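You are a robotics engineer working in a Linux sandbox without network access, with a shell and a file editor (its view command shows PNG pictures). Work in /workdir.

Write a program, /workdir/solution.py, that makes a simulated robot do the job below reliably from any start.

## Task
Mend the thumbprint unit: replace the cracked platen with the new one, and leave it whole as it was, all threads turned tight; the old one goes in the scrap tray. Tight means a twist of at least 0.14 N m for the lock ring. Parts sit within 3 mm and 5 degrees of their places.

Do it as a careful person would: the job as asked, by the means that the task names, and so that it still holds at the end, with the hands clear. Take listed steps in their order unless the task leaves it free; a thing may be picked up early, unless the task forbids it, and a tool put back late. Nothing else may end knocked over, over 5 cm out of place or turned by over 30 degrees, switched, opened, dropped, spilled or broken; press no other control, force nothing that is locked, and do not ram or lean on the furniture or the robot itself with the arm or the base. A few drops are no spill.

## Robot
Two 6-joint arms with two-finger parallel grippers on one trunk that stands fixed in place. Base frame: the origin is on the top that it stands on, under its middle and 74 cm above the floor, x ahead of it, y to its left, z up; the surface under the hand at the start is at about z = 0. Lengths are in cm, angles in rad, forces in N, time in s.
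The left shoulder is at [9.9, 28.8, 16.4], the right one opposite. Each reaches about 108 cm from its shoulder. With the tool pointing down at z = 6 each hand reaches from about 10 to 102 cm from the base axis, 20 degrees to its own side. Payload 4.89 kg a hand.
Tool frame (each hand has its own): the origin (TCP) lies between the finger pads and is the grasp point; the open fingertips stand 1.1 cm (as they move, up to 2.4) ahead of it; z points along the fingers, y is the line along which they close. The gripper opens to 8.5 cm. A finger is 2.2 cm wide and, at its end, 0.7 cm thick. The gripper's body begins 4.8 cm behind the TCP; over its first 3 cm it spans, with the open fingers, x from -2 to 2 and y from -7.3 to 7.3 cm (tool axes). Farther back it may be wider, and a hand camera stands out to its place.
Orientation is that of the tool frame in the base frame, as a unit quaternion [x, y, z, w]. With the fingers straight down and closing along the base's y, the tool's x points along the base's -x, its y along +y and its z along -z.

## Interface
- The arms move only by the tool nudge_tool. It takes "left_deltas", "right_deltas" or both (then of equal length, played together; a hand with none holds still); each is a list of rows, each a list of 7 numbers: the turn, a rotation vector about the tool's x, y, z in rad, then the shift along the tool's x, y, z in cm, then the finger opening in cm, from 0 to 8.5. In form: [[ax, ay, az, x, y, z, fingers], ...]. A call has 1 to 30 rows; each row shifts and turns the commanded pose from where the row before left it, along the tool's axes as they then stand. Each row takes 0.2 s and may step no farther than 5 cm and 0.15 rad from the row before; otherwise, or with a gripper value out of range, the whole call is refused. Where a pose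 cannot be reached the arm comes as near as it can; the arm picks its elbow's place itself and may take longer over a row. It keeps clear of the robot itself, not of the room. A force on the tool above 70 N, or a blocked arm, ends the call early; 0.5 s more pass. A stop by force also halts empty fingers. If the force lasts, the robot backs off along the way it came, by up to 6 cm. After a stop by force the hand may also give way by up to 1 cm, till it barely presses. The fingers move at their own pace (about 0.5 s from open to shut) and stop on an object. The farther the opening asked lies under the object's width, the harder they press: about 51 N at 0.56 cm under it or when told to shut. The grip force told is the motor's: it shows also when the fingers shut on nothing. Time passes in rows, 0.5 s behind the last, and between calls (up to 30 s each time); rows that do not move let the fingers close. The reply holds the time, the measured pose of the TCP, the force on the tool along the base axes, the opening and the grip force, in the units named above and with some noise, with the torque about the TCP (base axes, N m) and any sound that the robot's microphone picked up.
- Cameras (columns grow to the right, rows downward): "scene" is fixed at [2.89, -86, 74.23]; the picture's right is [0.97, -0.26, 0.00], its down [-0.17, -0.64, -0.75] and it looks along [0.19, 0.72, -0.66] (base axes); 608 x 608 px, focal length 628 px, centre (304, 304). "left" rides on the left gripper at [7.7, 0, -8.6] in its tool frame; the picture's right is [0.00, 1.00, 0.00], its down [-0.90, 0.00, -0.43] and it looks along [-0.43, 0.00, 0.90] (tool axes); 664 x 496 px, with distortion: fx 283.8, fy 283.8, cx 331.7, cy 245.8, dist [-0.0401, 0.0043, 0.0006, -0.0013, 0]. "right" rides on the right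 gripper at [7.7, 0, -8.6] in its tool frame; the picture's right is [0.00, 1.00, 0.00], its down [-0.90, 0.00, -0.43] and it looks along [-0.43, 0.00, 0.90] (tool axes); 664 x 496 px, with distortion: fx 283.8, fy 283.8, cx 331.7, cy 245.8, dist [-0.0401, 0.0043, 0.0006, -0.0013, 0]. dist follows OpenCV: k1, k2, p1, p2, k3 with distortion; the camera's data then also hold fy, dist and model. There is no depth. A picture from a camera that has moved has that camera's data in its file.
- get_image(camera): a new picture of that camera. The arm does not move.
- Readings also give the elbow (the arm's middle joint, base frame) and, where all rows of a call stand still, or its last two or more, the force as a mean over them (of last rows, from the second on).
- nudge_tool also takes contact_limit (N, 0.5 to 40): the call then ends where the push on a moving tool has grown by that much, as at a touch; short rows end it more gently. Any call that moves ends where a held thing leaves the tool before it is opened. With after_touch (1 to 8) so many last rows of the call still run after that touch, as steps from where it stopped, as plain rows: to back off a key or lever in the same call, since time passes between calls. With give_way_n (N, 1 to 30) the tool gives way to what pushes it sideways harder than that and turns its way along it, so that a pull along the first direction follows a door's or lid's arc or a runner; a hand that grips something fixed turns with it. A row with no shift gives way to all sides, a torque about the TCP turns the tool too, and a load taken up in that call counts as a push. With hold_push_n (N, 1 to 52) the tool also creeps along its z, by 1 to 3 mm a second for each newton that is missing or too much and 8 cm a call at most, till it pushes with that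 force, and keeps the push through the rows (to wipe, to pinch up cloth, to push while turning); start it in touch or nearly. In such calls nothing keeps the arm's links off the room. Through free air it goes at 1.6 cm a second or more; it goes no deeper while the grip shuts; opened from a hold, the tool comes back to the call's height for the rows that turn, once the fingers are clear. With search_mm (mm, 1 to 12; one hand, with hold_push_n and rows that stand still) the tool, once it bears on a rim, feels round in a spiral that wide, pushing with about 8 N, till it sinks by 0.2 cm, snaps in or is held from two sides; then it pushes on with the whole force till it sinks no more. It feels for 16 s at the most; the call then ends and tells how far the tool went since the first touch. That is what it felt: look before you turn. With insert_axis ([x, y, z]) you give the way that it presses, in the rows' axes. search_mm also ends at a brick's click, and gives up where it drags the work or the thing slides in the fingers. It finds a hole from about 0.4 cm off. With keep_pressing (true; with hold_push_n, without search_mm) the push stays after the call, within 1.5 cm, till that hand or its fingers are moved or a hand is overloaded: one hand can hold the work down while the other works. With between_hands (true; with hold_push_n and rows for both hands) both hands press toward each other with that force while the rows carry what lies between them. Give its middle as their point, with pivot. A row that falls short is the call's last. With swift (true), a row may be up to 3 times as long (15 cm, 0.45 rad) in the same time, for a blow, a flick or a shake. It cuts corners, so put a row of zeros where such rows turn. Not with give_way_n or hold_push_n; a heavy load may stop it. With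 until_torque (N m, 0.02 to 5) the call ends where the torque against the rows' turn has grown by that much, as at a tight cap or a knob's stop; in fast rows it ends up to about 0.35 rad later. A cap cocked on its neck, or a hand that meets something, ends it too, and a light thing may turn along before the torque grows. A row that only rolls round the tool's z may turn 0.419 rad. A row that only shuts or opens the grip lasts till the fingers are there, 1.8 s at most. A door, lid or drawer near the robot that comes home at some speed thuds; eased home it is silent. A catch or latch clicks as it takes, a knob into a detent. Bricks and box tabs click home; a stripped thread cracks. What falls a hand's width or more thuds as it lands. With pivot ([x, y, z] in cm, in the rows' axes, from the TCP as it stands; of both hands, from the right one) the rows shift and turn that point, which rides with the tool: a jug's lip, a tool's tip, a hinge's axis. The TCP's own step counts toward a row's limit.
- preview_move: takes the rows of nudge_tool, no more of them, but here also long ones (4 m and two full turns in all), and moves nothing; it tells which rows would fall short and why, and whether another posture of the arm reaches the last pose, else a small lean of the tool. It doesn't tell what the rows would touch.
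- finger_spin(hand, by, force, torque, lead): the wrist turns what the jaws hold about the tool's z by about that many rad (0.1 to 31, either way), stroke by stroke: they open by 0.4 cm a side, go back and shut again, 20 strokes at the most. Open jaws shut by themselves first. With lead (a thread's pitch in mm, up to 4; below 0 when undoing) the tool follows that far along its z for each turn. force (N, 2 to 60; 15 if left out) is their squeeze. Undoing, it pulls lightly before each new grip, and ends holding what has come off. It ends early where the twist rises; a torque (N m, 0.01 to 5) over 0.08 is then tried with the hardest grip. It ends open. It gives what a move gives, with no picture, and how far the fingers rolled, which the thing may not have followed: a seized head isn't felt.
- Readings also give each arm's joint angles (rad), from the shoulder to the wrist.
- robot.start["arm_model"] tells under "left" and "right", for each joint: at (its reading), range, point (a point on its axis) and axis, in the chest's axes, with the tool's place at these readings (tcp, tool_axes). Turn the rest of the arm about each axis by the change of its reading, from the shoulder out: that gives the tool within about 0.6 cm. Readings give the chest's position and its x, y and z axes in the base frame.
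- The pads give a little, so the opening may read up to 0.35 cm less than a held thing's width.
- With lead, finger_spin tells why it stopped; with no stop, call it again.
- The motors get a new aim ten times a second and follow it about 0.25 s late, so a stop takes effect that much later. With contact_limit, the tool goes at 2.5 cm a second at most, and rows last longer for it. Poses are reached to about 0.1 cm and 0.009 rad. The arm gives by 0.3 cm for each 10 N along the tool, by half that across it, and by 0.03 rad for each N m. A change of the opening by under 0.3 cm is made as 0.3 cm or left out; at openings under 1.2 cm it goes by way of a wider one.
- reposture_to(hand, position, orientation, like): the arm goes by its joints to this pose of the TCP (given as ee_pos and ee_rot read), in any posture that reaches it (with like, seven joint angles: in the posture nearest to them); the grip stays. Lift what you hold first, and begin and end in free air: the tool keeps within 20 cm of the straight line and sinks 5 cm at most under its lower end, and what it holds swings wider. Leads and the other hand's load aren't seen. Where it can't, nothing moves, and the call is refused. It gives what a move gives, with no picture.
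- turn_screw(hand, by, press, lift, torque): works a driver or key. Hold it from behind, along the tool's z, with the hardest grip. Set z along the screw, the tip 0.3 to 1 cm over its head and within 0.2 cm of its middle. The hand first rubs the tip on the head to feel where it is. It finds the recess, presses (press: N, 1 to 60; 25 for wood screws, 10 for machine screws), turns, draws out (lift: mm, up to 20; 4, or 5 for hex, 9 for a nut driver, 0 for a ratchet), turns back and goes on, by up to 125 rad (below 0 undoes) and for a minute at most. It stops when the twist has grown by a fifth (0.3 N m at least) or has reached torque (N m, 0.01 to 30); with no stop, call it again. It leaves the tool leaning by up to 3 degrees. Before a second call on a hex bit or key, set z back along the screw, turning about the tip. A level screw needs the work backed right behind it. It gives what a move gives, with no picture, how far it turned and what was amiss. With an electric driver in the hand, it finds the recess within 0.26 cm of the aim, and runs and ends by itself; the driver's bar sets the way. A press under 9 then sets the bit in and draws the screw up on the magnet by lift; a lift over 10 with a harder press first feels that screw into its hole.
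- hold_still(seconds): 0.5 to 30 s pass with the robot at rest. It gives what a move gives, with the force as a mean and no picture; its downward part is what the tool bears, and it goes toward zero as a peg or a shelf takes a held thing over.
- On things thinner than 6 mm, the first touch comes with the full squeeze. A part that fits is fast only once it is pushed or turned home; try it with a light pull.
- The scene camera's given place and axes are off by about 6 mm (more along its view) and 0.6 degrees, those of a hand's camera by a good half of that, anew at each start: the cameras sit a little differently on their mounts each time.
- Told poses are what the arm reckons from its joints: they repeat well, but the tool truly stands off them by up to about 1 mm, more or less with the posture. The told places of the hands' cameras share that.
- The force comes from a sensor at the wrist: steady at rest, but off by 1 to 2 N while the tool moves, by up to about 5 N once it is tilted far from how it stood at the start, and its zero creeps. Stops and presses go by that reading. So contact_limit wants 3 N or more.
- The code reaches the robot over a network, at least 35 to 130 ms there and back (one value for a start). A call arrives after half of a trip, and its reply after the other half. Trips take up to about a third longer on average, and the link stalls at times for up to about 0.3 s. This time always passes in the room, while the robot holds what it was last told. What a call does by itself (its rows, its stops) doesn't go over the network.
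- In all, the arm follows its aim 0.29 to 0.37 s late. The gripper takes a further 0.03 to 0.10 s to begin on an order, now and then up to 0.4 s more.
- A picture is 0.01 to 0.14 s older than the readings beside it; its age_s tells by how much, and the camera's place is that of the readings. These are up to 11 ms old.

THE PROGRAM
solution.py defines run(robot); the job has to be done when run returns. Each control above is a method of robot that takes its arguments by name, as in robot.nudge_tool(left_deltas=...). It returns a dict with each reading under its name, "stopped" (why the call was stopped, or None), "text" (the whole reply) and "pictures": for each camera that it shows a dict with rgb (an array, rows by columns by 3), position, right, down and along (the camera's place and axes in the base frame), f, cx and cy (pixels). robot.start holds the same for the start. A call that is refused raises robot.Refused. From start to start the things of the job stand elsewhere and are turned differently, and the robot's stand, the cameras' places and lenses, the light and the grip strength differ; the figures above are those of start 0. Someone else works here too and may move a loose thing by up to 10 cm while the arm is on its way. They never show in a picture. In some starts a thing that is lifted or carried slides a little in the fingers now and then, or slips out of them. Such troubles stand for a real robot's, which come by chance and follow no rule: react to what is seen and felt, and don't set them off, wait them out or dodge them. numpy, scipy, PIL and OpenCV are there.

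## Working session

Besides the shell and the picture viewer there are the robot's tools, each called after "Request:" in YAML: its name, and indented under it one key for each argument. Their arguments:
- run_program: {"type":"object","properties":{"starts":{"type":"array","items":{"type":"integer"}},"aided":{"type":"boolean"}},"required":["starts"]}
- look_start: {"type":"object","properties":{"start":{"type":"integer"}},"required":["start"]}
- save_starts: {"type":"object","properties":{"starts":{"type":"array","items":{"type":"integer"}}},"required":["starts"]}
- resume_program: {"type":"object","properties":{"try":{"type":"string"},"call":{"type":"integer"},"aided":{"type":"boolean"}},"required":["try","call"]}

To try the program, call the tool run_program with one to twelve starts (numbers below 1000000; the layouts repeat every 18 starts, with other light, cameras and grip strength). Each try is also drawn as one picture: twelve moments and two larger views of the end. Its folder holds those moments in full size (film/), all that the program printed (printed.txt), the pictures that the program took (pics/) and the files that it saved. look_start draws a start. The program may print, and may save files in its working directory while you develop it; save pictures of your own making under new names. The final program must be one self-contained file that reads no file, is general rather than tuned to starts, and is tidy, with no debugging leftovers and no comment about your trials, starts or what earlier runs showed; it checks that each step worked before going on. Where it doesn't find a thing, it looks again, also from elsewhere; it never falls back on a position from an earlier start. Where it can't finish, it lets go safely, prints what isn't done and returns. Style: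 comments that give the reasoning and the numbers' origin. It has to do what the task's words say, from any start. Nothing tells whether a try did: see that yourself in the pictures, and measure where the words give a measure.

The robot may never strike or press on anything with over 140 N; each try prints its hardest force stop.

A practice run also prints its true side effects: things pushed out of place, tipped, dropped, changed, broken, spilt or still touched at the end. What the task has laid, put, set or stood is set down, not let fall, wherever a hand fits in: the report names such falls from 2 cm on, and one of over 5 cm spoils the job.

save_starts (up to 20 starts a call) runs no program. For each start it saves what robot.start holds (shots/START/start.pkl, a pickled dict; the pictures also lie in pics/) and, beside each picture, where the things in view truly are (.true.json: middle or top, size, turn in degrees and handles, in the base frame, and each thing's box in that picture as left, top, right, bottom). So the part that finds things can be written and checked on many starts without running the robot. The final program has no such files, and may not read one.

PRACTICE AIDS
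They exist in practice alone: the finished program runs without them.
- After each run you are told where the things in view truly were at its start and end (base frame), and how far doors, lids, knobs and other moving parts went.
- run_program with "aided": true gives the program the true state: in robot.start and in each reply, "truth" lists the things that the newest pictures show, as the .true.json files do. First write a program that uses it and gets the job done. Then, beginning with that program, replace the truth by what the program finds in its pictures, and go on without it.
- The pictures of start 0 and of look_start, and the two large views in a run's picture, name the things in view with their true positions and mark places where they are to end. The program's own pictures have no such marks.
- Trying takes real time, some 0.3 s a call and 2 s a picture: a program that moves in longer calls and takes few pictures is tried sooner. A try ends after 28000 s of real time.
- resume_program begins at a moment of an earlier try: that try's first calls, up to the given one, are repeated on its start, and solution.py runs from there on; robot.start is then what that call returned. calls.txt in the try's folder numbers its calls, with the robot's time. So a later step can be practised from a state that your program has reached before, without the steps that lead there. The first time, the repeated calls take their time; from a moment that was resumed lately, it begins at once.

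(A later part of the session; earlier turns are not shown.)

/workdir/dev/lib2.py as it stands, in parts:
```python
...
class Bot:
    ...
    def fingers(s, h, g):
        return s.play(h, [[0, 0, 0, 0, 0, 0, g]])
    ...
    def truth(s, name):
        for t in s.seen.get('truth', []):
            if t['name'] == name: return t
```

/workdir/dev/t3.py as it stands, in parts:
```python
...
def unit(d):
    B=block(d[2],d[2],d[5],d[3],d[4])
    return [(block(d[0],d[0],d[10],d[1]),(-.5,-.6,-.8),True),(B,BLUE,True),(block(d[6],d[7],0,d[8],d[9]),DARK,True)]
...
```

View /tmp/a.png

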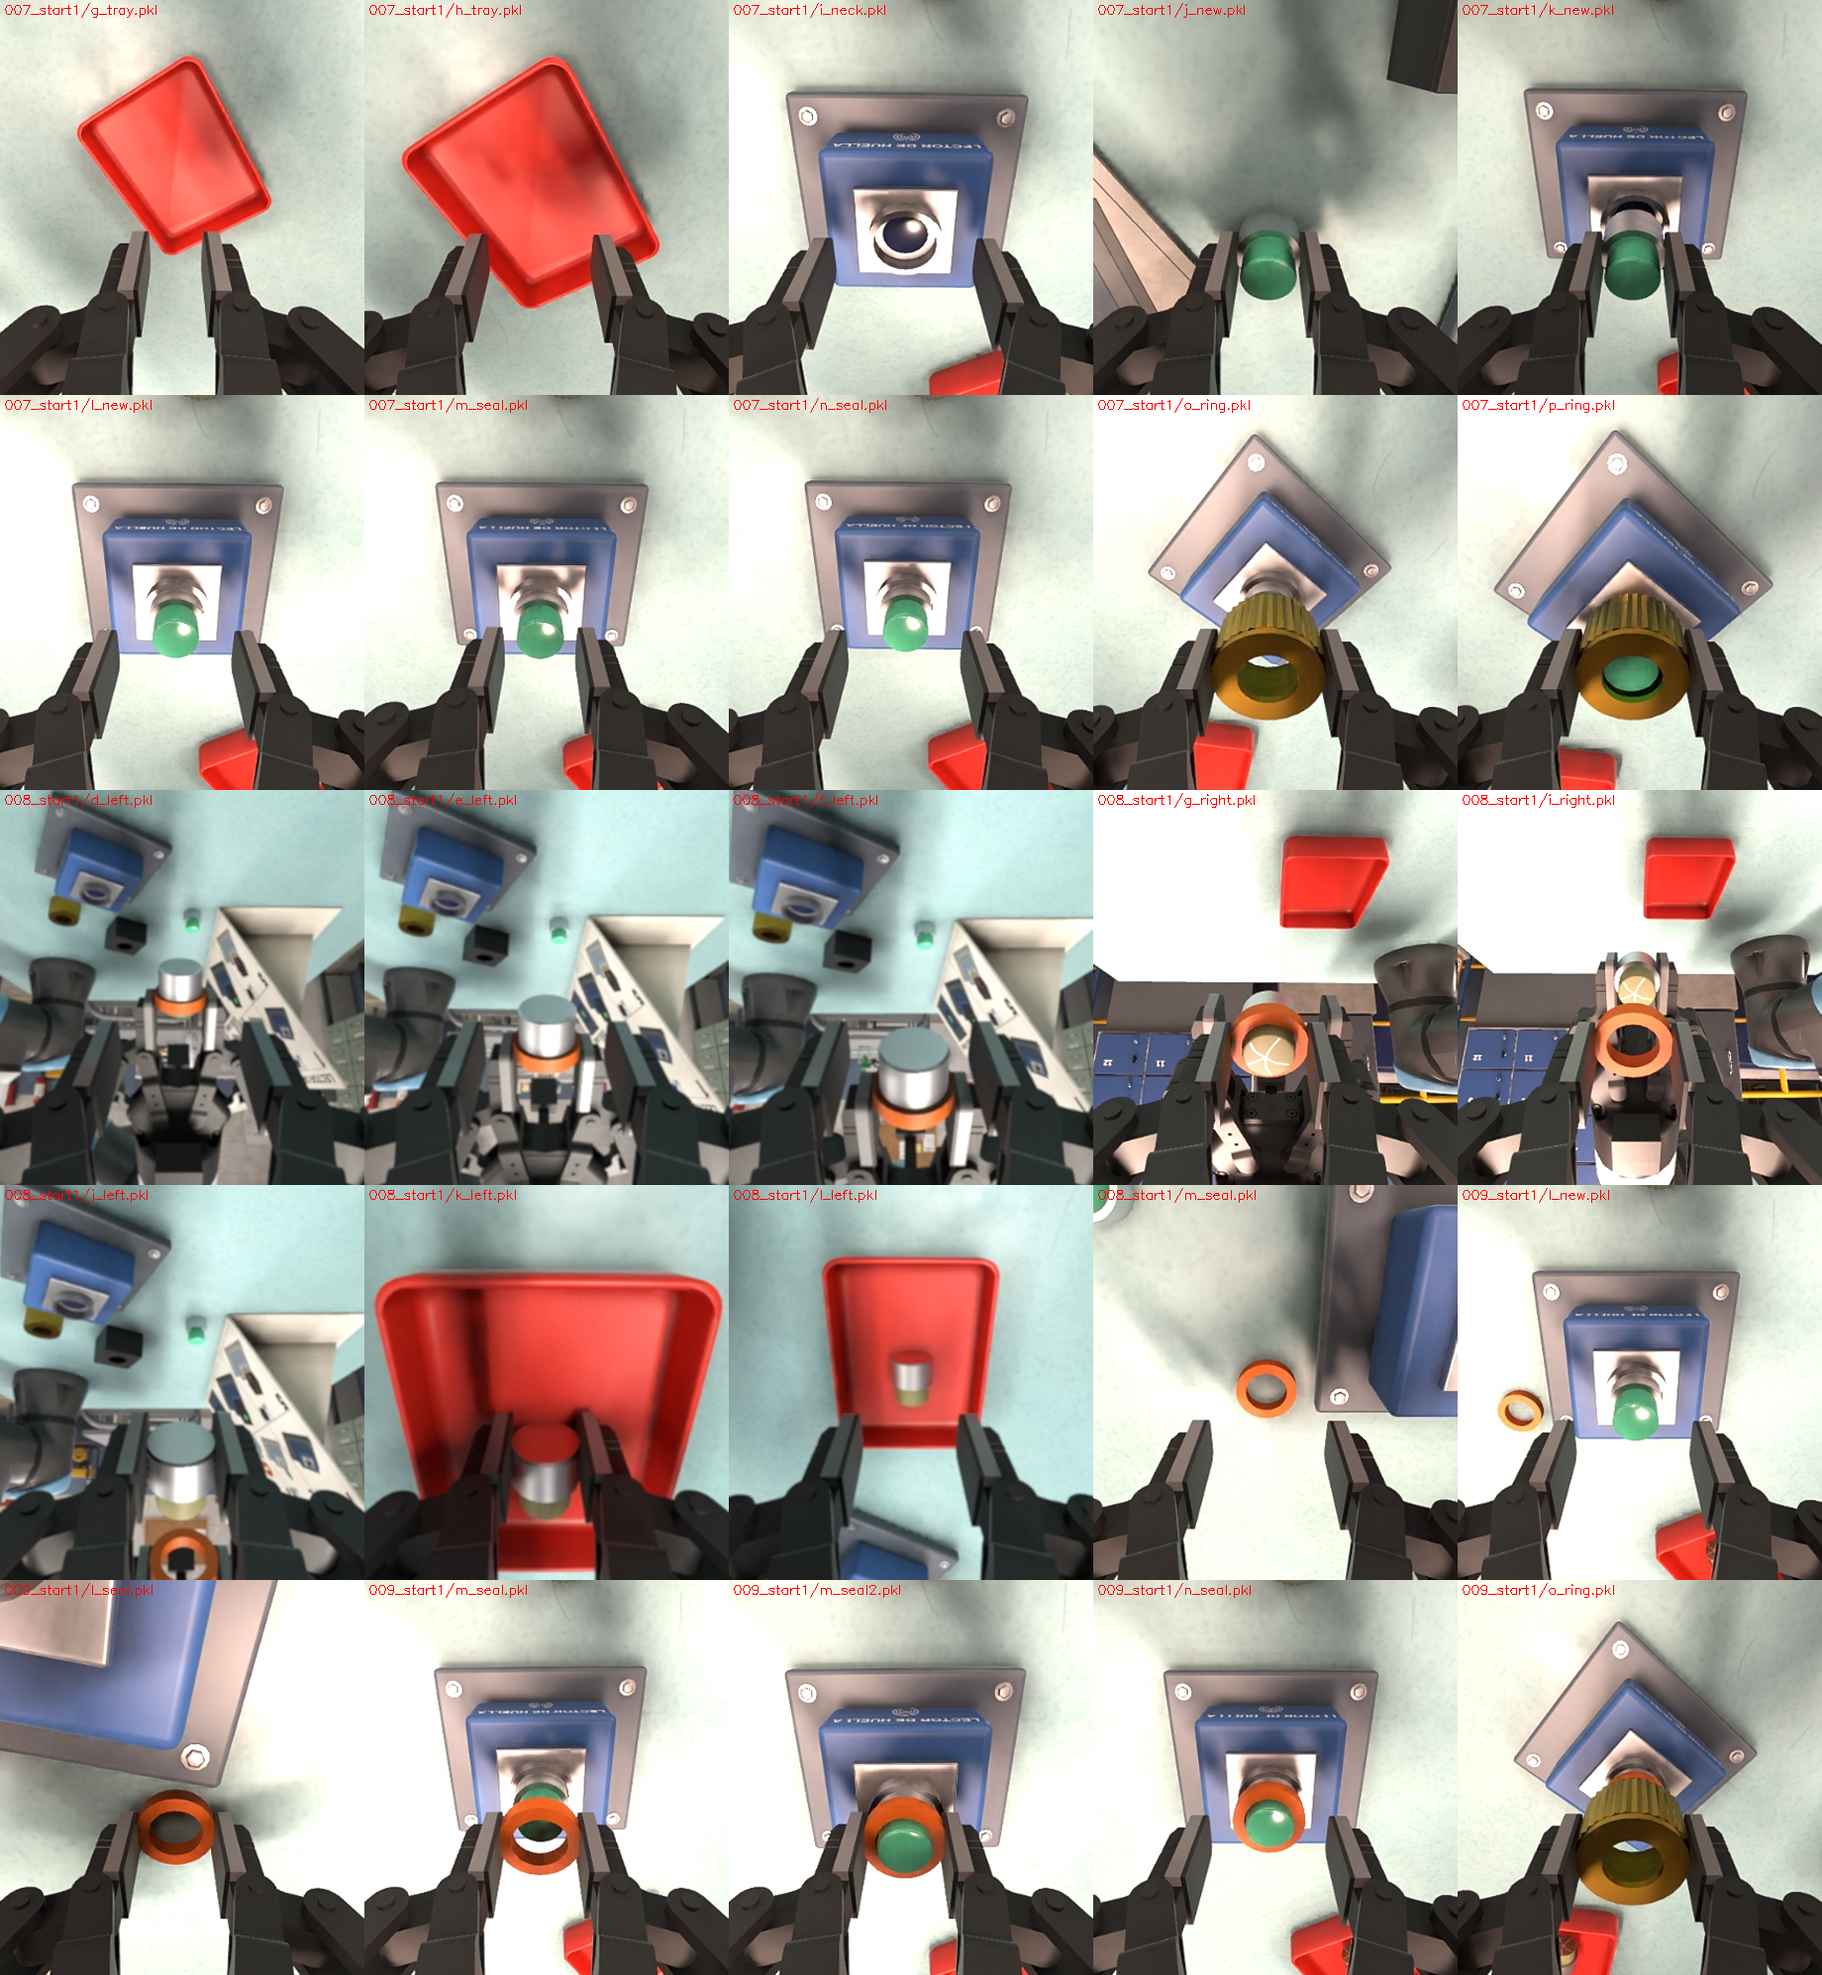

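```bash
cd /workdir && cat > dev/src/a_head.py <<'E'
"""Replace the cracked platen of the thumbprint unit.

The unit is a stack: a square finger guide pushed on over a brass lock ring, which is screwed on over
a rubber seal, which clings to the glass of the platen, which lies loose in the neck. One hand takes
the stack apart and builds it again round the new platen. The other pulls the cracked platen out of
the seal and lays it in the tray.

The fits leave about half a millimetre, far less than the hand cameras' mounts are known to. So the
working hand first finds its camera's true mount from views all round the unit. From then on each
thing is placed by fitting its outline to the edges in a picture, right before it is touched.

Units are cm, rad, N and N m. A pose is a 4 x 4 matrix in the base frame.
"""
from collections import namedtuple

import cv2
import numpy as np
from scipy.spatial.transform import Rotation

E
cat > dev/src/b_geo.py <<'E'

# ---------------------------------------------------------------------------------------------------
# Poses

X, Y, Z = np.eye(3)


def pose_of(place=(0, 0, 0), turn=(0, 0, 0)):
    """The pose at a place, turned by a rotation vector."""
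    pose = np.eye(4)
    pose[:3, :3] = Rotation.from_rotvec(np.array(turn, float)).as_matrix()
    pose[:3, 3] = place
    return pose


def moved(pose, points):
    return np.asarray(points, float) @ pose[:3, :3].T + pose[:3, 3]


def shifted(pose, by):
    return pose_of(by) @ pose


def yaw_of(pose):
    return np.arctan2(pose[1, 0], pose[0, 0])


def lean_of(pose):
    """The angle between a pose's z and the vertical."""
    return np.arccos(np.clip(pose[2, 2], -1, 1))


def wrapped(angle, period=2 * np.pi):
    return (angle + period / 2) % period - period / 2


def grid(half, step, first=X, second=Y):
    """The shifts of a square raster in the plane of two directions."""
    run = np.arange(-round(half / step), round(half / step) + 1) * step
    return (run[:, None, None] * first + run[None, :, None] * second).reshape(-1, 3)


# ---------------------------------------------------------------------------------------------------
# The things. Each is a list of convex shapes, from the top down, about the middle of its foot. The
# sizes were measured in close pictures, and between the fingers.

# cue: the step in red, green and blue on entering the outline (None: any step).
# solid: whether the shape hides those after it; a rim drawn on a face does not.
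Shape = namedtuple('Shape', 'points cue solid')

DARK, BLUE, GREEN = (-0.4, -0.65, -0.65), (-0.7, -0.15, 0.7), (-0.8, 0.55, 0.25)
BRASS, ORANGE, RED = (0.5, 0.3, -0.8), (0.7, -0.25, -0.65), (0.5, -0.6, -0.6)


def drum(diameter, *heights):
    around = np.linspace(0, 2 * np.pi, 72, endpoint=False)
    return np.array([[diameter / 2 * np.cos(a), diameter / 2 * np.sin(a), z] for z in heights for a in around])


def block(length, width, low, high, rounding=0.0):
    corners = np.array([[a * (length / 2 - rounding), b * (width / 2 - rounding), z]
                        for a in (-1, 1) for b in (-1, 1) for z in (low + rounding, high - rounding)])
    if not rounding:
        return corners
    ball = np.concatenate([drum(2 * np.cos(a), np.sin(a))[::6] for a in np.linspace(-np.pi / 2, np.pi / 2, 7)])
    return (corners[:, None] + rounding * ball).reshape(-1, 3)


def placed(shapes, pose):
    return [shape._replace(points=moved(pose, shape.points)) for shape in shapes]


# ---------------------------------------------------------------------------------------------------
# Pictures

# The hand camera's nominal pose in the tool frame, as the robot's readings give it.
CAMERA = pose_of((7.68, 0, -8.56), -np.radians(25.47) * Y) @ pose_of(turn=np.pi / 2 * Z)


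def tip_ahead(opening):
    """How far the fingertips stand ahead of the TCP; they swing forward as they close."""
    return np.interp(opening, [0, 3.0, 4.4, 5.5, 8.5], [2.41, 2.39, 2.23, 2.04, 1.12])


class View:
    """A hand camera's picture, with the tool's pose and the camera's correction (mount) that go with it."""

    def __init__(self, picture, tcp, opening, mount):
        self.rgb = cv2.GaussianBlur(picture['rgb'].astype(np.float32), (0, 0), 0.7)
        self.focal = np.array([picture['f'], picture['fy']])
        self.centre = np.array([picture['cx'], picture['cy']])
        self.lens = np.array(picture['dist'], float)
        self.opening = opening
        # The picture's axes have more digits than the tool's quaternion, but its place wanders by
        # over a millimetre against the TCP's, and it is by the TCP that the arm is steered.
        axes = Rotation.from_matrix(np.array([picture['right'], picture['down'], picture['along']]).T)
        self.tool = pose_of(tcp, axes.as_rotvec()) @ pose_of(turn=Rotation.from_matrix(CAMERA[:3, :3].T).as_rotvec())
        self.set_mount(mount)

    def set_mount(self, mount):
        self.camera = self.tool @ CAMERA @ pose_of(mount[:3], mount[3:])

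    def project(self, points):
        seen = (points - self.camera[:3, 3]) @ self.camera[:3, :3]
        x, y = (seen[..., k] / np.maximum(seen[..., 2], 0.5) for k in (0, 1))
        r = np.minimum(x * x + y * y, 4.0)  # beyond the picture's corners the lens formula folds back
        k1, k2, p1, p2, k3 = self.lens
        k = 1 + r * (k1 + r * (k2 + r * k3))
        bent = np.stack([x * k + 2 * p1 * x * y + p2 * (r + 2 * x * x),
                         y * k + 2 * p2 * x * y + p1 * (r + 2 * y * y)], -1)
        return bent * self.focal + self.centre

    def at_height(self, pixels, z):
        """Where the rays through these pixels come down to the height z."""
        flat = (np.reshape(pixels, (-1, 1, 2)) - self.centre) / self.focal
        flat = cv2.undistortPoints(flat, np.eye(3), self.lens)[:, 0]
        rays = np.c_[flat, np.ones(len(flat))] @ self.camera[:3, :3].T
        return self.camera[:3, 3] + rays * ((z - self.camera[2, 3]) / np.minimum(rays[:, 2:], -0.05))

    def cover(self, mask, points, margin=3):
        hull = cv2.convexHull(np.round(self.project(points)).astype(np.int32))
        cv2.fillConvexPoly(mask, hull, 1)
        if margin:
            cv2.polylines(mask, [hull], True, 1, 2 * margin)
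        return mask

    def hidden(self, *clouds):
        """A mask of the picture's border, the gripper, and what these point clouds span."""
        mask = np.ones(self.rgb.shape[:2], np.uint8)
        mask[4:-4, 4:-4] = 0
        half, tip = self.opening / 2, tip_ahead(self.opening)
        pad = [[x, y, z] for x in (-1.15, 1.15) for y in (half, half + 0.8) for z in (tip, tip - 4)]
        link = [[x, half + y, tip - 1.6] for x in (-1.2, 1.2) for y in (0.7, 1.4)]
        link += [[x, y, z] for x in (-2, 2) for y, z in ((half + 0.2, tip - 4.2), (half + 3.5, tip - 4.2), (7.5, -5.5))]
        for side in ([1, 1, 1], [1, -1, 1]):
            self.cover(mask, moved(self.tool, np.multiply(pad, side)))
            self.cover(mask, moved(self.tool, np.multiply(link, side)))
        self.cover(mask, moved(self.tool, block(4, 15, -7, -5.2)))
        for cloud in clouds:
            self.cover(mask, cloud, 5)
        return mask


def lookup(image, pixels):
    """The image's nearest values; pixels outside take those of its border."""
    pixels = np.clip(np.round(pixels).astype(int), 0, [image.shape[1] - 1, image.shape[0] - 1])
    return image[pixels[..., 1], pixels[..., 0]]


# ---------------------------------------------------------------------------------------------------
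# Fitting outlines to edges

def outline(view, shapes, pose, mask):
    """Points every 3 px along the visible outlines: their places on the thing, outward normals and cues."""
    mask = mask.copy()
    found = []
    for shape in shapes:
        cloud = moved(pose, shape.points)
        pixels = view.project(cloud)
        first = cv2.convexHull(pixels.astype(np.float32), returnPoints=False)[:, 0]
        second = np.roll(first, -1)
        sides = pixels[second] - pixels[first]
        lengths = np.linalg.norm(sides, axis=1) + 1e-9
        ends = np.cumsum(lengths)
        along = np.arange(1.5, min(ends[-1], 3000), 3.0)
        k = np.searchsorted(ends, along)
        rest = ((ends[k] - along) / lengths[k])[:, None]
        points = shape.points[first[k]] * rest + shape.points[second[k]] * (1 - rest)
        normals = np.c_[sides[k, 1], -sides[k, 0]] / lengths[k, None]
        cues = np.tile(shape.cue or (0, 0, 0), (len(k), 1))
        found.append(np.c_[points, normals, cues][lookup(mask, view.project(moved(pose, points))) == 0])
        if shape.solid:
            view.cover(mask, cloud)
    return np.split(np.concatenate(found), [3, 5], axis=1)


def contrast(steps, cues):
    """How strong colour steps (..., point, rgb) are in the sense of each point's cue."""
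    return np.where(cues.any(axis=1), (steps * cues).sum(-1), 0.7 * np.linalg.norm(steps, axis=-1))


def nearest_edges(view, pixels, normals, cues, reach):
    """For each outline point the best edge within reach (px) across it, and a weight for its strength."""
    run = np.arange(-reach - 1.5, reach + 1.6, 0.5)
    across = pixels + run[:, None, None] * normals
    profile = np.mean([cv2.remap(view.rgb, (across + side * normals[:, ::-1] * [-1, 1]).astype(np.float32), None,
                                 cv2.INTER_LINEAR) for side in (-1.2, 0, 1.2)], axis=0)
    strength = contrast(profile[:-2] - profile[2:], cues)
    before, here, after = strength[:-2], strength[1:-1], strength[2:]
    peaks = np.where((here >= before) & (here > after), here, 0)
    best = np.argmax(peaks * np.exp(-0.5 * (run[2:-2, None] / reach) ** 2), axis=0), np.arange(len(pixels))
    bend = np.minimum(before[best] - 2 * here[best] + after[best], -1e-6)
    offset = run[2:-2][best[0]] + 0.25 * np.clip((before[best] - after[best]) / bend, -1, 1)
    # Grain makes steps of up to 2 grey levels a pixel; from 6 on an edge is beyond doubt.
    return pixels + offset[:, None] * normals, np.clip((peaks[best] - 2) / 4, 0, 1)


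def coarse(view, shapes, poses, shifts, mask):
    """Of these poses, each tried at all these shifts, the one whose outline lies on the most edge."""
    soft = cv2.GaussianBlur(view.rgb, (0, 0), 1.2)
    slopes = np.stack(np.gradient(soft, axis=(1, 0)), axis=2)
    slopes[mask > 0] = 0
    best, most = poses[0], -1
    for pose in poses:
        points, normals, cues = outline(view, shapes, pose, mask)
        if len(points) < 10:
            continue
        steps = -np.einsum('spac,pa->spc', lookup(slopes, view.project(moved(pose, points) + shifts[:, None])), normals)
        scores = np.sqrt(np.clip(contrast(steps, cues) - 1, 0, 12)).mean(axis=1)
        if scores.max() > most:
            best, most = shifted(pose, shifts[scores.argmax()]), scores.max()
    return best


def fit(views, masks, shapes, pose, spread, mount=None, reaches=(5, 3, 2, 1.5)):
    """Move a pose till its outline lies on the edges in all these views.

    spread says how far it may plausibly shift along and turn about its own axes (0: not at all). With
    a mount, that is corrected too, in place. Returns the pose and the share of the outline that has an
    edge within a pixel.
    """
    # The mounts are told to be off by a good 3 mm and 0.3 degrees.
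    spread = np.r_[spread, [0.4] * 3 + [0.006] * 3 if mount is not None else []]
    free = np.flatnonzero(spread)
    change = np.zeros(len(spread))

    def posed(change):
        if mount is not None:
            for view in views:
                view.set_mount(mount + change[6:])
        return pose @ pose_of(change[:3], change[3:6])

    def misses(change):
        now = posed(change)
        return np.concatenate([((view.project(moved(now, points)) - edges) * normals).sum(axis=1)
                               for view, points, normals, edges, _ in pairs])

    for reach in reaches:
        now, pairs = posed(change), []
        for view, mask in zip(views, masks):
            points, normals, cues = outline(view, shapes, now, mask)
            if len(points) >= 10:
                pairs.append((view, points, normals,
                              *nearest_edges(view, view.project(moved(now, points)), normals, cues, reach)))
        if not pairs:
            return pose, 0.0
        sure = np.concatenate([pair[-1] for pair in pairs])
        for _ in range(4):  # Gauss-Newton steps in units of the spread, with stray edges weighted down
            miss = misses(change)
            slope = np.stack([(misses(change + 1e-3 * spread * np.eye(len(spread))[k]) - miss) * 1e3 for k in free], 1)
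            weight = sure / (1 + (miss / max(0.4, reach / 3)) ** 2)
            change[free] -= spread[free] * np.linalg.solve(slope.T @ (slope * weight[:, None]) + np.eye(len(free)),
                                                           slope.T @ (miss * weight) + change[free] / spread[free])
    share = np.mean((np.abs(misses(change)) < 1.0) & (sure > 0.25))
    pose = posed(change)
    if mount is not None:
        mount += change[6:]
    return pose, share
E
cat > dev/vt.py <<'E'
"""offline helpers"""
import pickle, os
_src=''.join(open(f'/workdir/dev/src/{f}').read() for f in sorted(os.listdir('/workdir/dev/src')) if f.endswith('.py'))
exec(compile(_src,'sol','exec'))
np.set_printoptions(precision=3,suppress=True,linewidth=220)
def load(f): return pickle.load(open(f,'rb'))
def lv(f,mount=np.zeros(6)):
    p=load(f); r=p['reply']; h=p['cam']
    if mount is None: mount=p['mount']
    v=View(p,r[h+'_ee_pos'],r[h+'_finger_gap'],mount); v.p=p
    v.truth={t['name']:t for t in (p.get('truth') or [])}
    return v
def tpose(t):
    return pose_of([*t['centre'][:2],t['foot_top_z'][0]],np.radians(t['yaw'])*Z)
def draw(v,items,sc=2):
    im=cv2.resize(np.ascontiguousarray(v.p['rgb'][...,::-1]),None,fx=sc,fy=sc,interpolation=cv2.INTER_CUBIC)
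    for shapes,pose,mask in items:
        P,n,c=outline(v,shapes,pose,mask)
        if not len(P): continue
        uv=v.project(moved(pose,P)); e,w=nearest_edges(v,uv,n,c,1.5)
        for x,y,ww,nn in zip(uv,e,w,n):
            good=ww>.25 and abs((x-y)@nn)<1
            cv2.circle(im,tuple(int(a) for a in np.round((x+.5)*sc-.5)),1,(0,255,0) if good else (255,0,255),-1)
    return im
def tile(ims,cols):
    h=max(i.shape[0] for i in ims); w=max(i.shape[1] for i in ims); M=np.zeros((-(-len(ims)//cols)*h,cols*w,3),np.uint8)
    for k,im in enumerate(ims): M[k//cols*h:k//cols*h+im.shape[0],k%cols*w:k%cols*w+im.shape[1]]=im
    return M
E
cat > dev/t4.py <<'E'
import sys; sys.path.insert(0,'dev')
from vt import *
print(CAMERA)
BODY=[Shape(block(8.04,8.04,1.33,5.04,0.46),BLUE,True),Shape(block(13,12,0,1.47,0.3),DARK,True)]
G=[Shape(block(5.5,5.5,5.0,8.85),DARK,True)]
import time
mounts={}
for i in range(12):
    m=np.zeros(6); vs=[lv(f'runs/010_start{i}/cal{k}.pkl') for k in range(6)]
    t0=time.time(); T0=tpose(vs[0].truth['thumbprint unit'])
    T,sh=fit(vs,[v.hidden() for v in vs],G+BODY,T0,[1,1,0,0,0,.1],m,(12,8,5,3,2,1.5))
    mounts[i]=m
    per=[]
    for v in vs:
        Tk,s=fit([v],[v.hidden(moved(T,block(6,6,5,11)))],BODY,shifted(T,[.1,-.1,0]),[1,1,0,0,0,.1]); per.append(((Tk[:3,3]-T[:3,3])@v.tool[:3,:3])[:2]*10)
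    print(i,(T-T0)[:2,3],m[:3],np.degrees(m[3:]),round(sh,2),round(time.time()-t0,2),'mm',np.round(np.array(per).T,2).tolist())
pickle.dump(mounts,open('dev/mounts.pkl','wb'))
E
OMP_NUM_THREADS=1 python3 dev/t4.py
```

```text
[[ 0.    -0.903 -0.43   7.68 ]
 [ 1.     0.     0.     0.   ]
 [ 0.    -0.43   0.903 -8.56 ]
 [ 0.     0.     0.     1.   ]]
0 [0.023 0.068] [0.151 0.078 0.695] [-0.523  0.227  0.073] 0.99 0.22 mm [[0.07, -0.06, -0.0, -0.16, -0.13, 0.13], [-0.04, 0.06, -0.02, -0.03, 0.2, -0.12]]
1 [-0.03   0.079] [ 0.146 -0.343  0.046] [-0.386 -0.005 -0.084] 1.0 0.23 mm [[0.06, 0.1, -0.23, 0.03, -0.09, -0.14], [-0.02, 0.06, -0.05, -0.07, -0.02, 0.05]]
2 [ 0.032 -0.058] [ 0.385 -0.349 -0.508] [-0.386  0.053 -0.027] 0.94 0.22 mm [[-0.0, 0.55, 0.06, -0.07, 0.03, -0.05], [0.07, 0.1, -0.09, 0.04, -0.02, -0.13]]
3 [-0.015  0.026] [-0.115  0.421 -0.292] [-0.194 -0.069 -0.121] 1.0 0.22 mm [[0.14, -0.02, 0.05, -0.08, -0.15, -0.11], [0.26, -0.05, -0.11, -0.06, -0.45, 0.17]]
4 [0.025 0.023] [ 0.3   -0.079 -0.665] [-0.45  -0.169 -0.076] 0.98 0.22 mm [[-0.0, -0.02, -0.19, -0.04, -0.06, 0.05], [0.05, -0.03, 0.05, -0.03, 0.16, -0.08]]
5 [0.046 0.037] [-0.131  0.041 -0.689] [-0.286  0.025  0.02 ] 0.97 0.23 mm [[0.05, -0.04, -0.04, -0.09, -0.17, 0.22], [-0.02, -0.01, 0.01, -0.13, 0.04, 0.04]]
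6 [-0.034 -0.018] [-0.175  0.042  0.505] [-0.213  0.446  0.137] 0.95 0.23 mm [[0.08, -0.02, 0.2, -0.03, -0.08, -0.08], [0.08, -0.06, -0.03, 0.14, -0.04, -0.15]]
7 [-0.025 -0.041] [-0.181 -0.043 -0.229] [ 0.013 -0.004  0.021] 0.99 0.23 mm [[-0.13, 0.22, -0.17, -0.03, -0.01, 0.19], [-0.02, 0.01, -0.08, 0.1, 0.12, -0.09]]
8 [-0.    -0.031] [0.081 0.157 0.55 ] [-0.02  -0.019 -0.018] 0.89 0.23 mm [[-0.24, 0.04, 0.01, 0.14, 0.14, 0.03], [0.29, -0.02, 0.17, 0.05, -0.55, 0.03]]
9 [ 0.025 -0.018] [ 0.22   0.121 -0.598] [-0.353 -0.068  0.113] 0.99 0.24 mm [[-0.06, 0.06, -0.01, -0.1, -0.04, 0.21], [-0.23, 0.12, -0.04, 0.02, 0.16, 0.03]]
10 [-0.054  0.011] [-0.107  0.057 -0.382] [-0.147  0.017  0.186] 0.99 0.24 mm [[-0.14, -0.14, 0.02, -0.07, 0.11, 0.1], [-0.04, -0.05, -0.09, 0.13, -0.07, 0.02]]
11 [ 0.06  -0.033] [ 0.163 -0.242  0.162] [-0.324  0.22  -0.042] 0.96 0.24 mm [[-0.11, -0.02, -0.38, -0.01, 0.12, 0.09], [0.16, 0.11, 0.06, -0.07, -0.2, -0.04]]
```

```bash
cd /workdir && cat > dev/t5.py <<'E'
import sys; sys.path.insert(0,'dev')
from vt import *
from scipy.optimize import minimize
m=load('dev/mounts.pkl')[1]
def rim(d,z): return Shape(drum(d,z),None,False)
M={
 'finger guide':(lambda d:[rim(d[0],3.85),Shape(block(5.5,5.5,0,3.85),DARK,True)],[2.7]),
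 'lock ring':(lambda d:[rim(d[0],d[2]),Shape(drum(d[1],0,d[2]),BRASS,True)],[2.35,4.4,2.85]),
 'platen seal':(lambda d:[Shape(drum(d[0],d[2]),None,False),Shape(drum(d[1],0,d[2]),ORANGE,True)],[2.25,3.4,0.8]),
 'platen':(lambda d:[Shape(drum(d[0],d[2],d[3]),GREEN,True),Shape(drum(d[1],0,d[2]),None,True)],[2.2,2.8,1.8,3.2]),
}
C={'finger guide':['005_start1/guide3','005_start1/guide4','009_start1/s'],
 'lock ring':['006_start1/off1','006_start1/off2','007_start1/o_ring','009_start1/o_ring','005_start1/ring1','005_start1/ring2','007_start1/p_ring'],
 'platen seal':['008_start1/m_seal','009_start1/l_seal','009_start1/m_seal'],
 'platen':['007_start1/j_new','007_start1/k_new','007_start1/l_new','010_start1/plat','010_start1/cal2']}
ims=[]
for name,fs in C.items():
    mk,d0=M[name]
    for f in fs:
        try: v=lv(f'runs/{f}.pkl',m)
        except Exception as e: print(f,e); continue
        if name not in v.truth: print('no',f); continue
        T0=tpose(v.truth[name]); mask=v.hidden()
        T=coarse(v,mk(d0),[T0],grid(.4,.05),mask)
        T,sh=fit([v],[mask],mk(d0),T,[1,1,0,0,0,.1*(name=='finger guide')])
        T2,sh2=fit([v],[mask],mk(d0),T,[1,1,1,.1,.1,.1*(name=='finger guide')])
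        # mean radial miss per shape
        out=[]
        for k in range(2):
            S=mk(d0); mk2=mask.copy()
            if k and S[0].solid: v.cover(mk2,moved(T,S[0].points))
            P,n,c=outline(v,[S[k]],T,mk2); uv=v.project(moved(T,P)); e,w=nearest_edges(v,uv,n,c,3)
            dist=np.linalg.norm(moved(T,P)-v.camera[:3,3],axis=1)
            out.append(np.median((((e-uv)*n).sum(1)*dist/283.8)[w>.5]).round(3))
        print(name,f,T0[:3,3],(T-T0)[:3,3],round(sh,2),'free',(T2-T0)[:3,3],np.degrees(lean_of(T2)).round(1),round(sh2,2),'radial',out,'tool',moved(np.linalg.inv(v.tool),T[:3,3]))
        c=v.project(T[:3,3]+Z*1.5).astype(int)*3; im=draw(v,[(mk(d0),T,mask)],3)
        ims.append(im[max(0,c[1]-190):c[1]+190,max(0,c[0]-190):c[0]+190])
cv2.imwrite('/tmp/a.png',tile(ims,5))
E
OMP_NUM_THREADS=1 python3 dev/t5.py
```

```text
005_start1/guide3 'cam'
005_start1/guide4 'cam'
009_start1/s 'cam'
006_start1/off1 'cam'
006_start1/off2 'cam'
007_start1/o_ring 'cam'
009_start1/o_ring 'cam'
005_start1/ring1 'cam'
005_start1/ring2 'cam'
007_start1/p_ring 'cam'
008_start1/m_seal 'cam'
009_start1/l_seal 'cam'
009_start1/m_seal 'cam'
007_start1/j_new 'cam'
007_start1/k_new 'cam'
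007_start1/l_new 'cam'
platen 010_start1/plat [ 35.2 -17.4   0. ] [0.11  0.076 0.   ] 0.52 free [ 0.402  0.127 -0.657] 5.4 0.94 radial [np.float64(-0.073), np.float64(-0.105)] tool [ 2.403 -1.29  20.114]
platen 010_start1/cal2 [ 35.2 -17.4   0. ] [-0.032 -0.035  0.   ] 0.78 free [-0.045 -0.003 -0.113] 3.2 0.86 radial [np.float64(-0.024), np.float64(-0.0)] tool [  5.175 -16.297  12.024]
```

View /tmp/a.png

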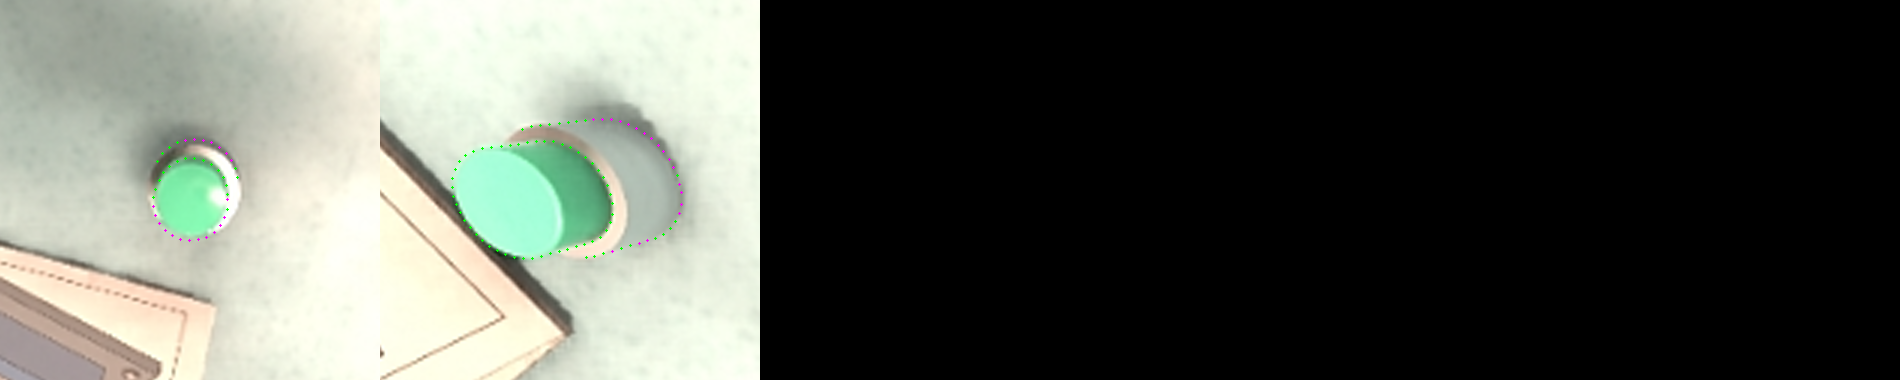

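```bash
cd /workdir && python3 - <<'E'
s=open('dev/vt.py').read()
s=s.replace("""def lv(f,mount=np.zeros(6)):
    p=load(f); r=p['reply']; h=p['cam']
""","""def lv(f,mount=np.zeros(6),gap=8.5):
    p=load(f)
    if 'cam' not in p:
        R=np.array([p['right'],p['down'],p['along']]).T@CAMERA[:3,:3].T
        p['cam']='x'; p['reply']={'x_ee_pos':p['position']-R@CAMERA[:3,3]+[-.02,0,.03],'x_finger_gap':gap}
    r=p['reply']; h=p['cam']
""")
open('dev/vt.py','w').write(s)
s=open('dev/t5.py').read()
s=s.replace("v=lv(f'runs/{f}.pkl',m)","v=lv(f'runs/{f}.pkl',m,{'finger guide':5.5,'lock ring':4.4,'platen seal':3.4,'platen':2.8}[name] if any(k in f for k in('guide3','/s','off1','_ring','l_seal','9_start1/m_seal','j_new','k_new')) else 6)")
open('dev/t5.py','w').write(s)
E
OMP_NUM_THREADS=1 python3 dev/t5.py
```

```text
finger guide 005_start1/guide3 [24.1 -4.5 11.7] [-0.025  0.069  0.   ] 0.82 free [-0.039  0.036  0.053] 0.3 0.86 radial [np.float64(0.02), np.float64(0.019)] tool [-0.135  0.008  3.299]
finger guide 005_start1/guide4 [ 24. -22.   0.] [0.018 0.019 0.   ] 1.0 free [ 0.033  0.039 -0.044] 0.2 1.0 radial [np.float64(0.015), np.float64(-0.013)] tool [-0.067  0.022  9.012]
finger guide 009_start1/s [23.7 -4.7  8.7] [0.017 0.092 0.   ] 0.93 free [ 0.008  0.098 -0.004] 0.2 0.92 radial [np.float64(0.011), np.float64(-0.002)] tool [-0.033  0.005  3.852]
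lock ring 006_start1/off1 [23.7 -4.7 12. ] [ 0.025 -0.036  0.   ] 0.88 free [ 0.028 -0.084  0.022] 1.0 0.89 radial [np.float64(-0.006), np.float64(-0.009)] tool [0.036 0.001 3.   ]
lock ring 006_start1/off2 [ 16. -15.   0.] [-0.027  0.072  0.   ] 0.63 free [-0.01   0.088 -0.127] 1.3 0.61 radial [np.float64(-0.025), np.float64(0.007)] tool [ 0.006 -0.047  8.029]
lock ring 007_start1/o_ring [23.8 -4.7  9.3] [-0.067 -0.035  0.   ] 0.96 free [-0.085 -0.044 -0.016] 1.0 0.98 radial [np.float64(0.004), np.float64(-0.01)] tool [ 0.015 -0.009  2.981]
lock ring 009_start1/o_ring [23.7 -4.8  9.3] [0.014 0.063 0.   ] 0.78 free [0.017 0.011 0.017] 1.0 0.8 radial [np.float64(0.006), np.float64(-0.015)] tool [ 0.017 -0.003  2.969]
lock ring 005_start1/ring1 [24.  -4.5  5.6] [-0.103  0.005  0.   ] 0.66 free [-0.142 -0.028  0.019] 0.9 0.65 radial [np.float64(-0.013), np.float64(0.006)] tool [2.519 0.137 3.6  ]
lock ring 005_start1/ring2 [24.  -4.5  5.6] [-0.045  0.033  0.   ] 0.63 free [-0.061  0.007  0.009] 0.8 0.64 radial [np.float64(-0.014), np.float64(-0.005)] tool [0.045 0.069 3.001]
lock ring 007_start1/p_ring [23.7 -4.7  6.3] [-0.014  0.065  0.   ] 0.81 free [-0.022  0.025  0.008] 0.9 0.84 radial [np.float64(-0.005), np.float64(-0.022)] tool [-0.031 -0.016  3.023]
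platen seal 008_start1/m_seal [34.1 -5.2  0. ] [-0.015  0.109  0.   ] 1.0 free [ 0.     0.136 -0.037] 1.6 1.0 radial [np.float64(0.017), np.float64(-0.002)] tool [ 0.034 -0.18   6.991]
platen seal 009_start1/l_seal [33.9 -5.2  0. ] [0.016 0.107 0.   ] 0.99 free [0.005 0.11  0.025] 0.8 1.0 radial [np.float64(0.024), np.float64(0.002)] tool [0.217 0.005 2.563]
platen seal 009_start1/m_seal [23.6 -4.9  9.6] [-0.015  0.04   0.   ] 0.94 free [-0.003  0.061 -0.022] 1.1 0.96 radial [np.float64(0.026), np.float64(-0.002)] tool [0.236 0.01  1.899]
platen 007_start1/j_new [ 35.2 -17.3   0. ] [ 0.006 -0.01   0.   ] 0.54 free [ 0.073  0.134 -0.198] 1.0 0.67 radial [np.float64(-0.013), np.float64(-0.009)] tool [ 0.016 -0.006  3.654]
platen 007_start1/k_new [23.8 -4.7  6.9] [ 0.004 -0.005  0.   ] 0.65 free [ 0.059  0.115 -0.266] 1.4 0.92 radial [np.float64(-0.043), np.float64(-0.003)] tool [-0.032 -0.013  3.606]
platen 007_start1/l_new [23.8 -4.7  5.5] [-0.066  0.02   0.   ] 0.71 free [-0.103 -0.008 -0.225] 4.8 0.74 radial [np.float64(-0.027), np.float64(0.018)] tool [-0.099  0.007  6.054]
platen 010_start1/plat [ 35.2 -17.4   0. ] [0.11  0.076 0.   ] 0.52 free [ 0.402  0.127 -0.657] 5.4 0.94 radial [np.float64(-0.073), np.float64(-0.105)] tool [ 2.403 -1.29  20.114]
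platen 010_start1/cal2 [ 35.2 -17.4   0. ] [-0.032 -0.035  0.   ] 0.78 free [-0.045 -0.003 -0.113] 3.2 0.86 radial [np.float64(-0.024), np.float64(-0.0)] tool [  5.175 -16.297  12.024]
```

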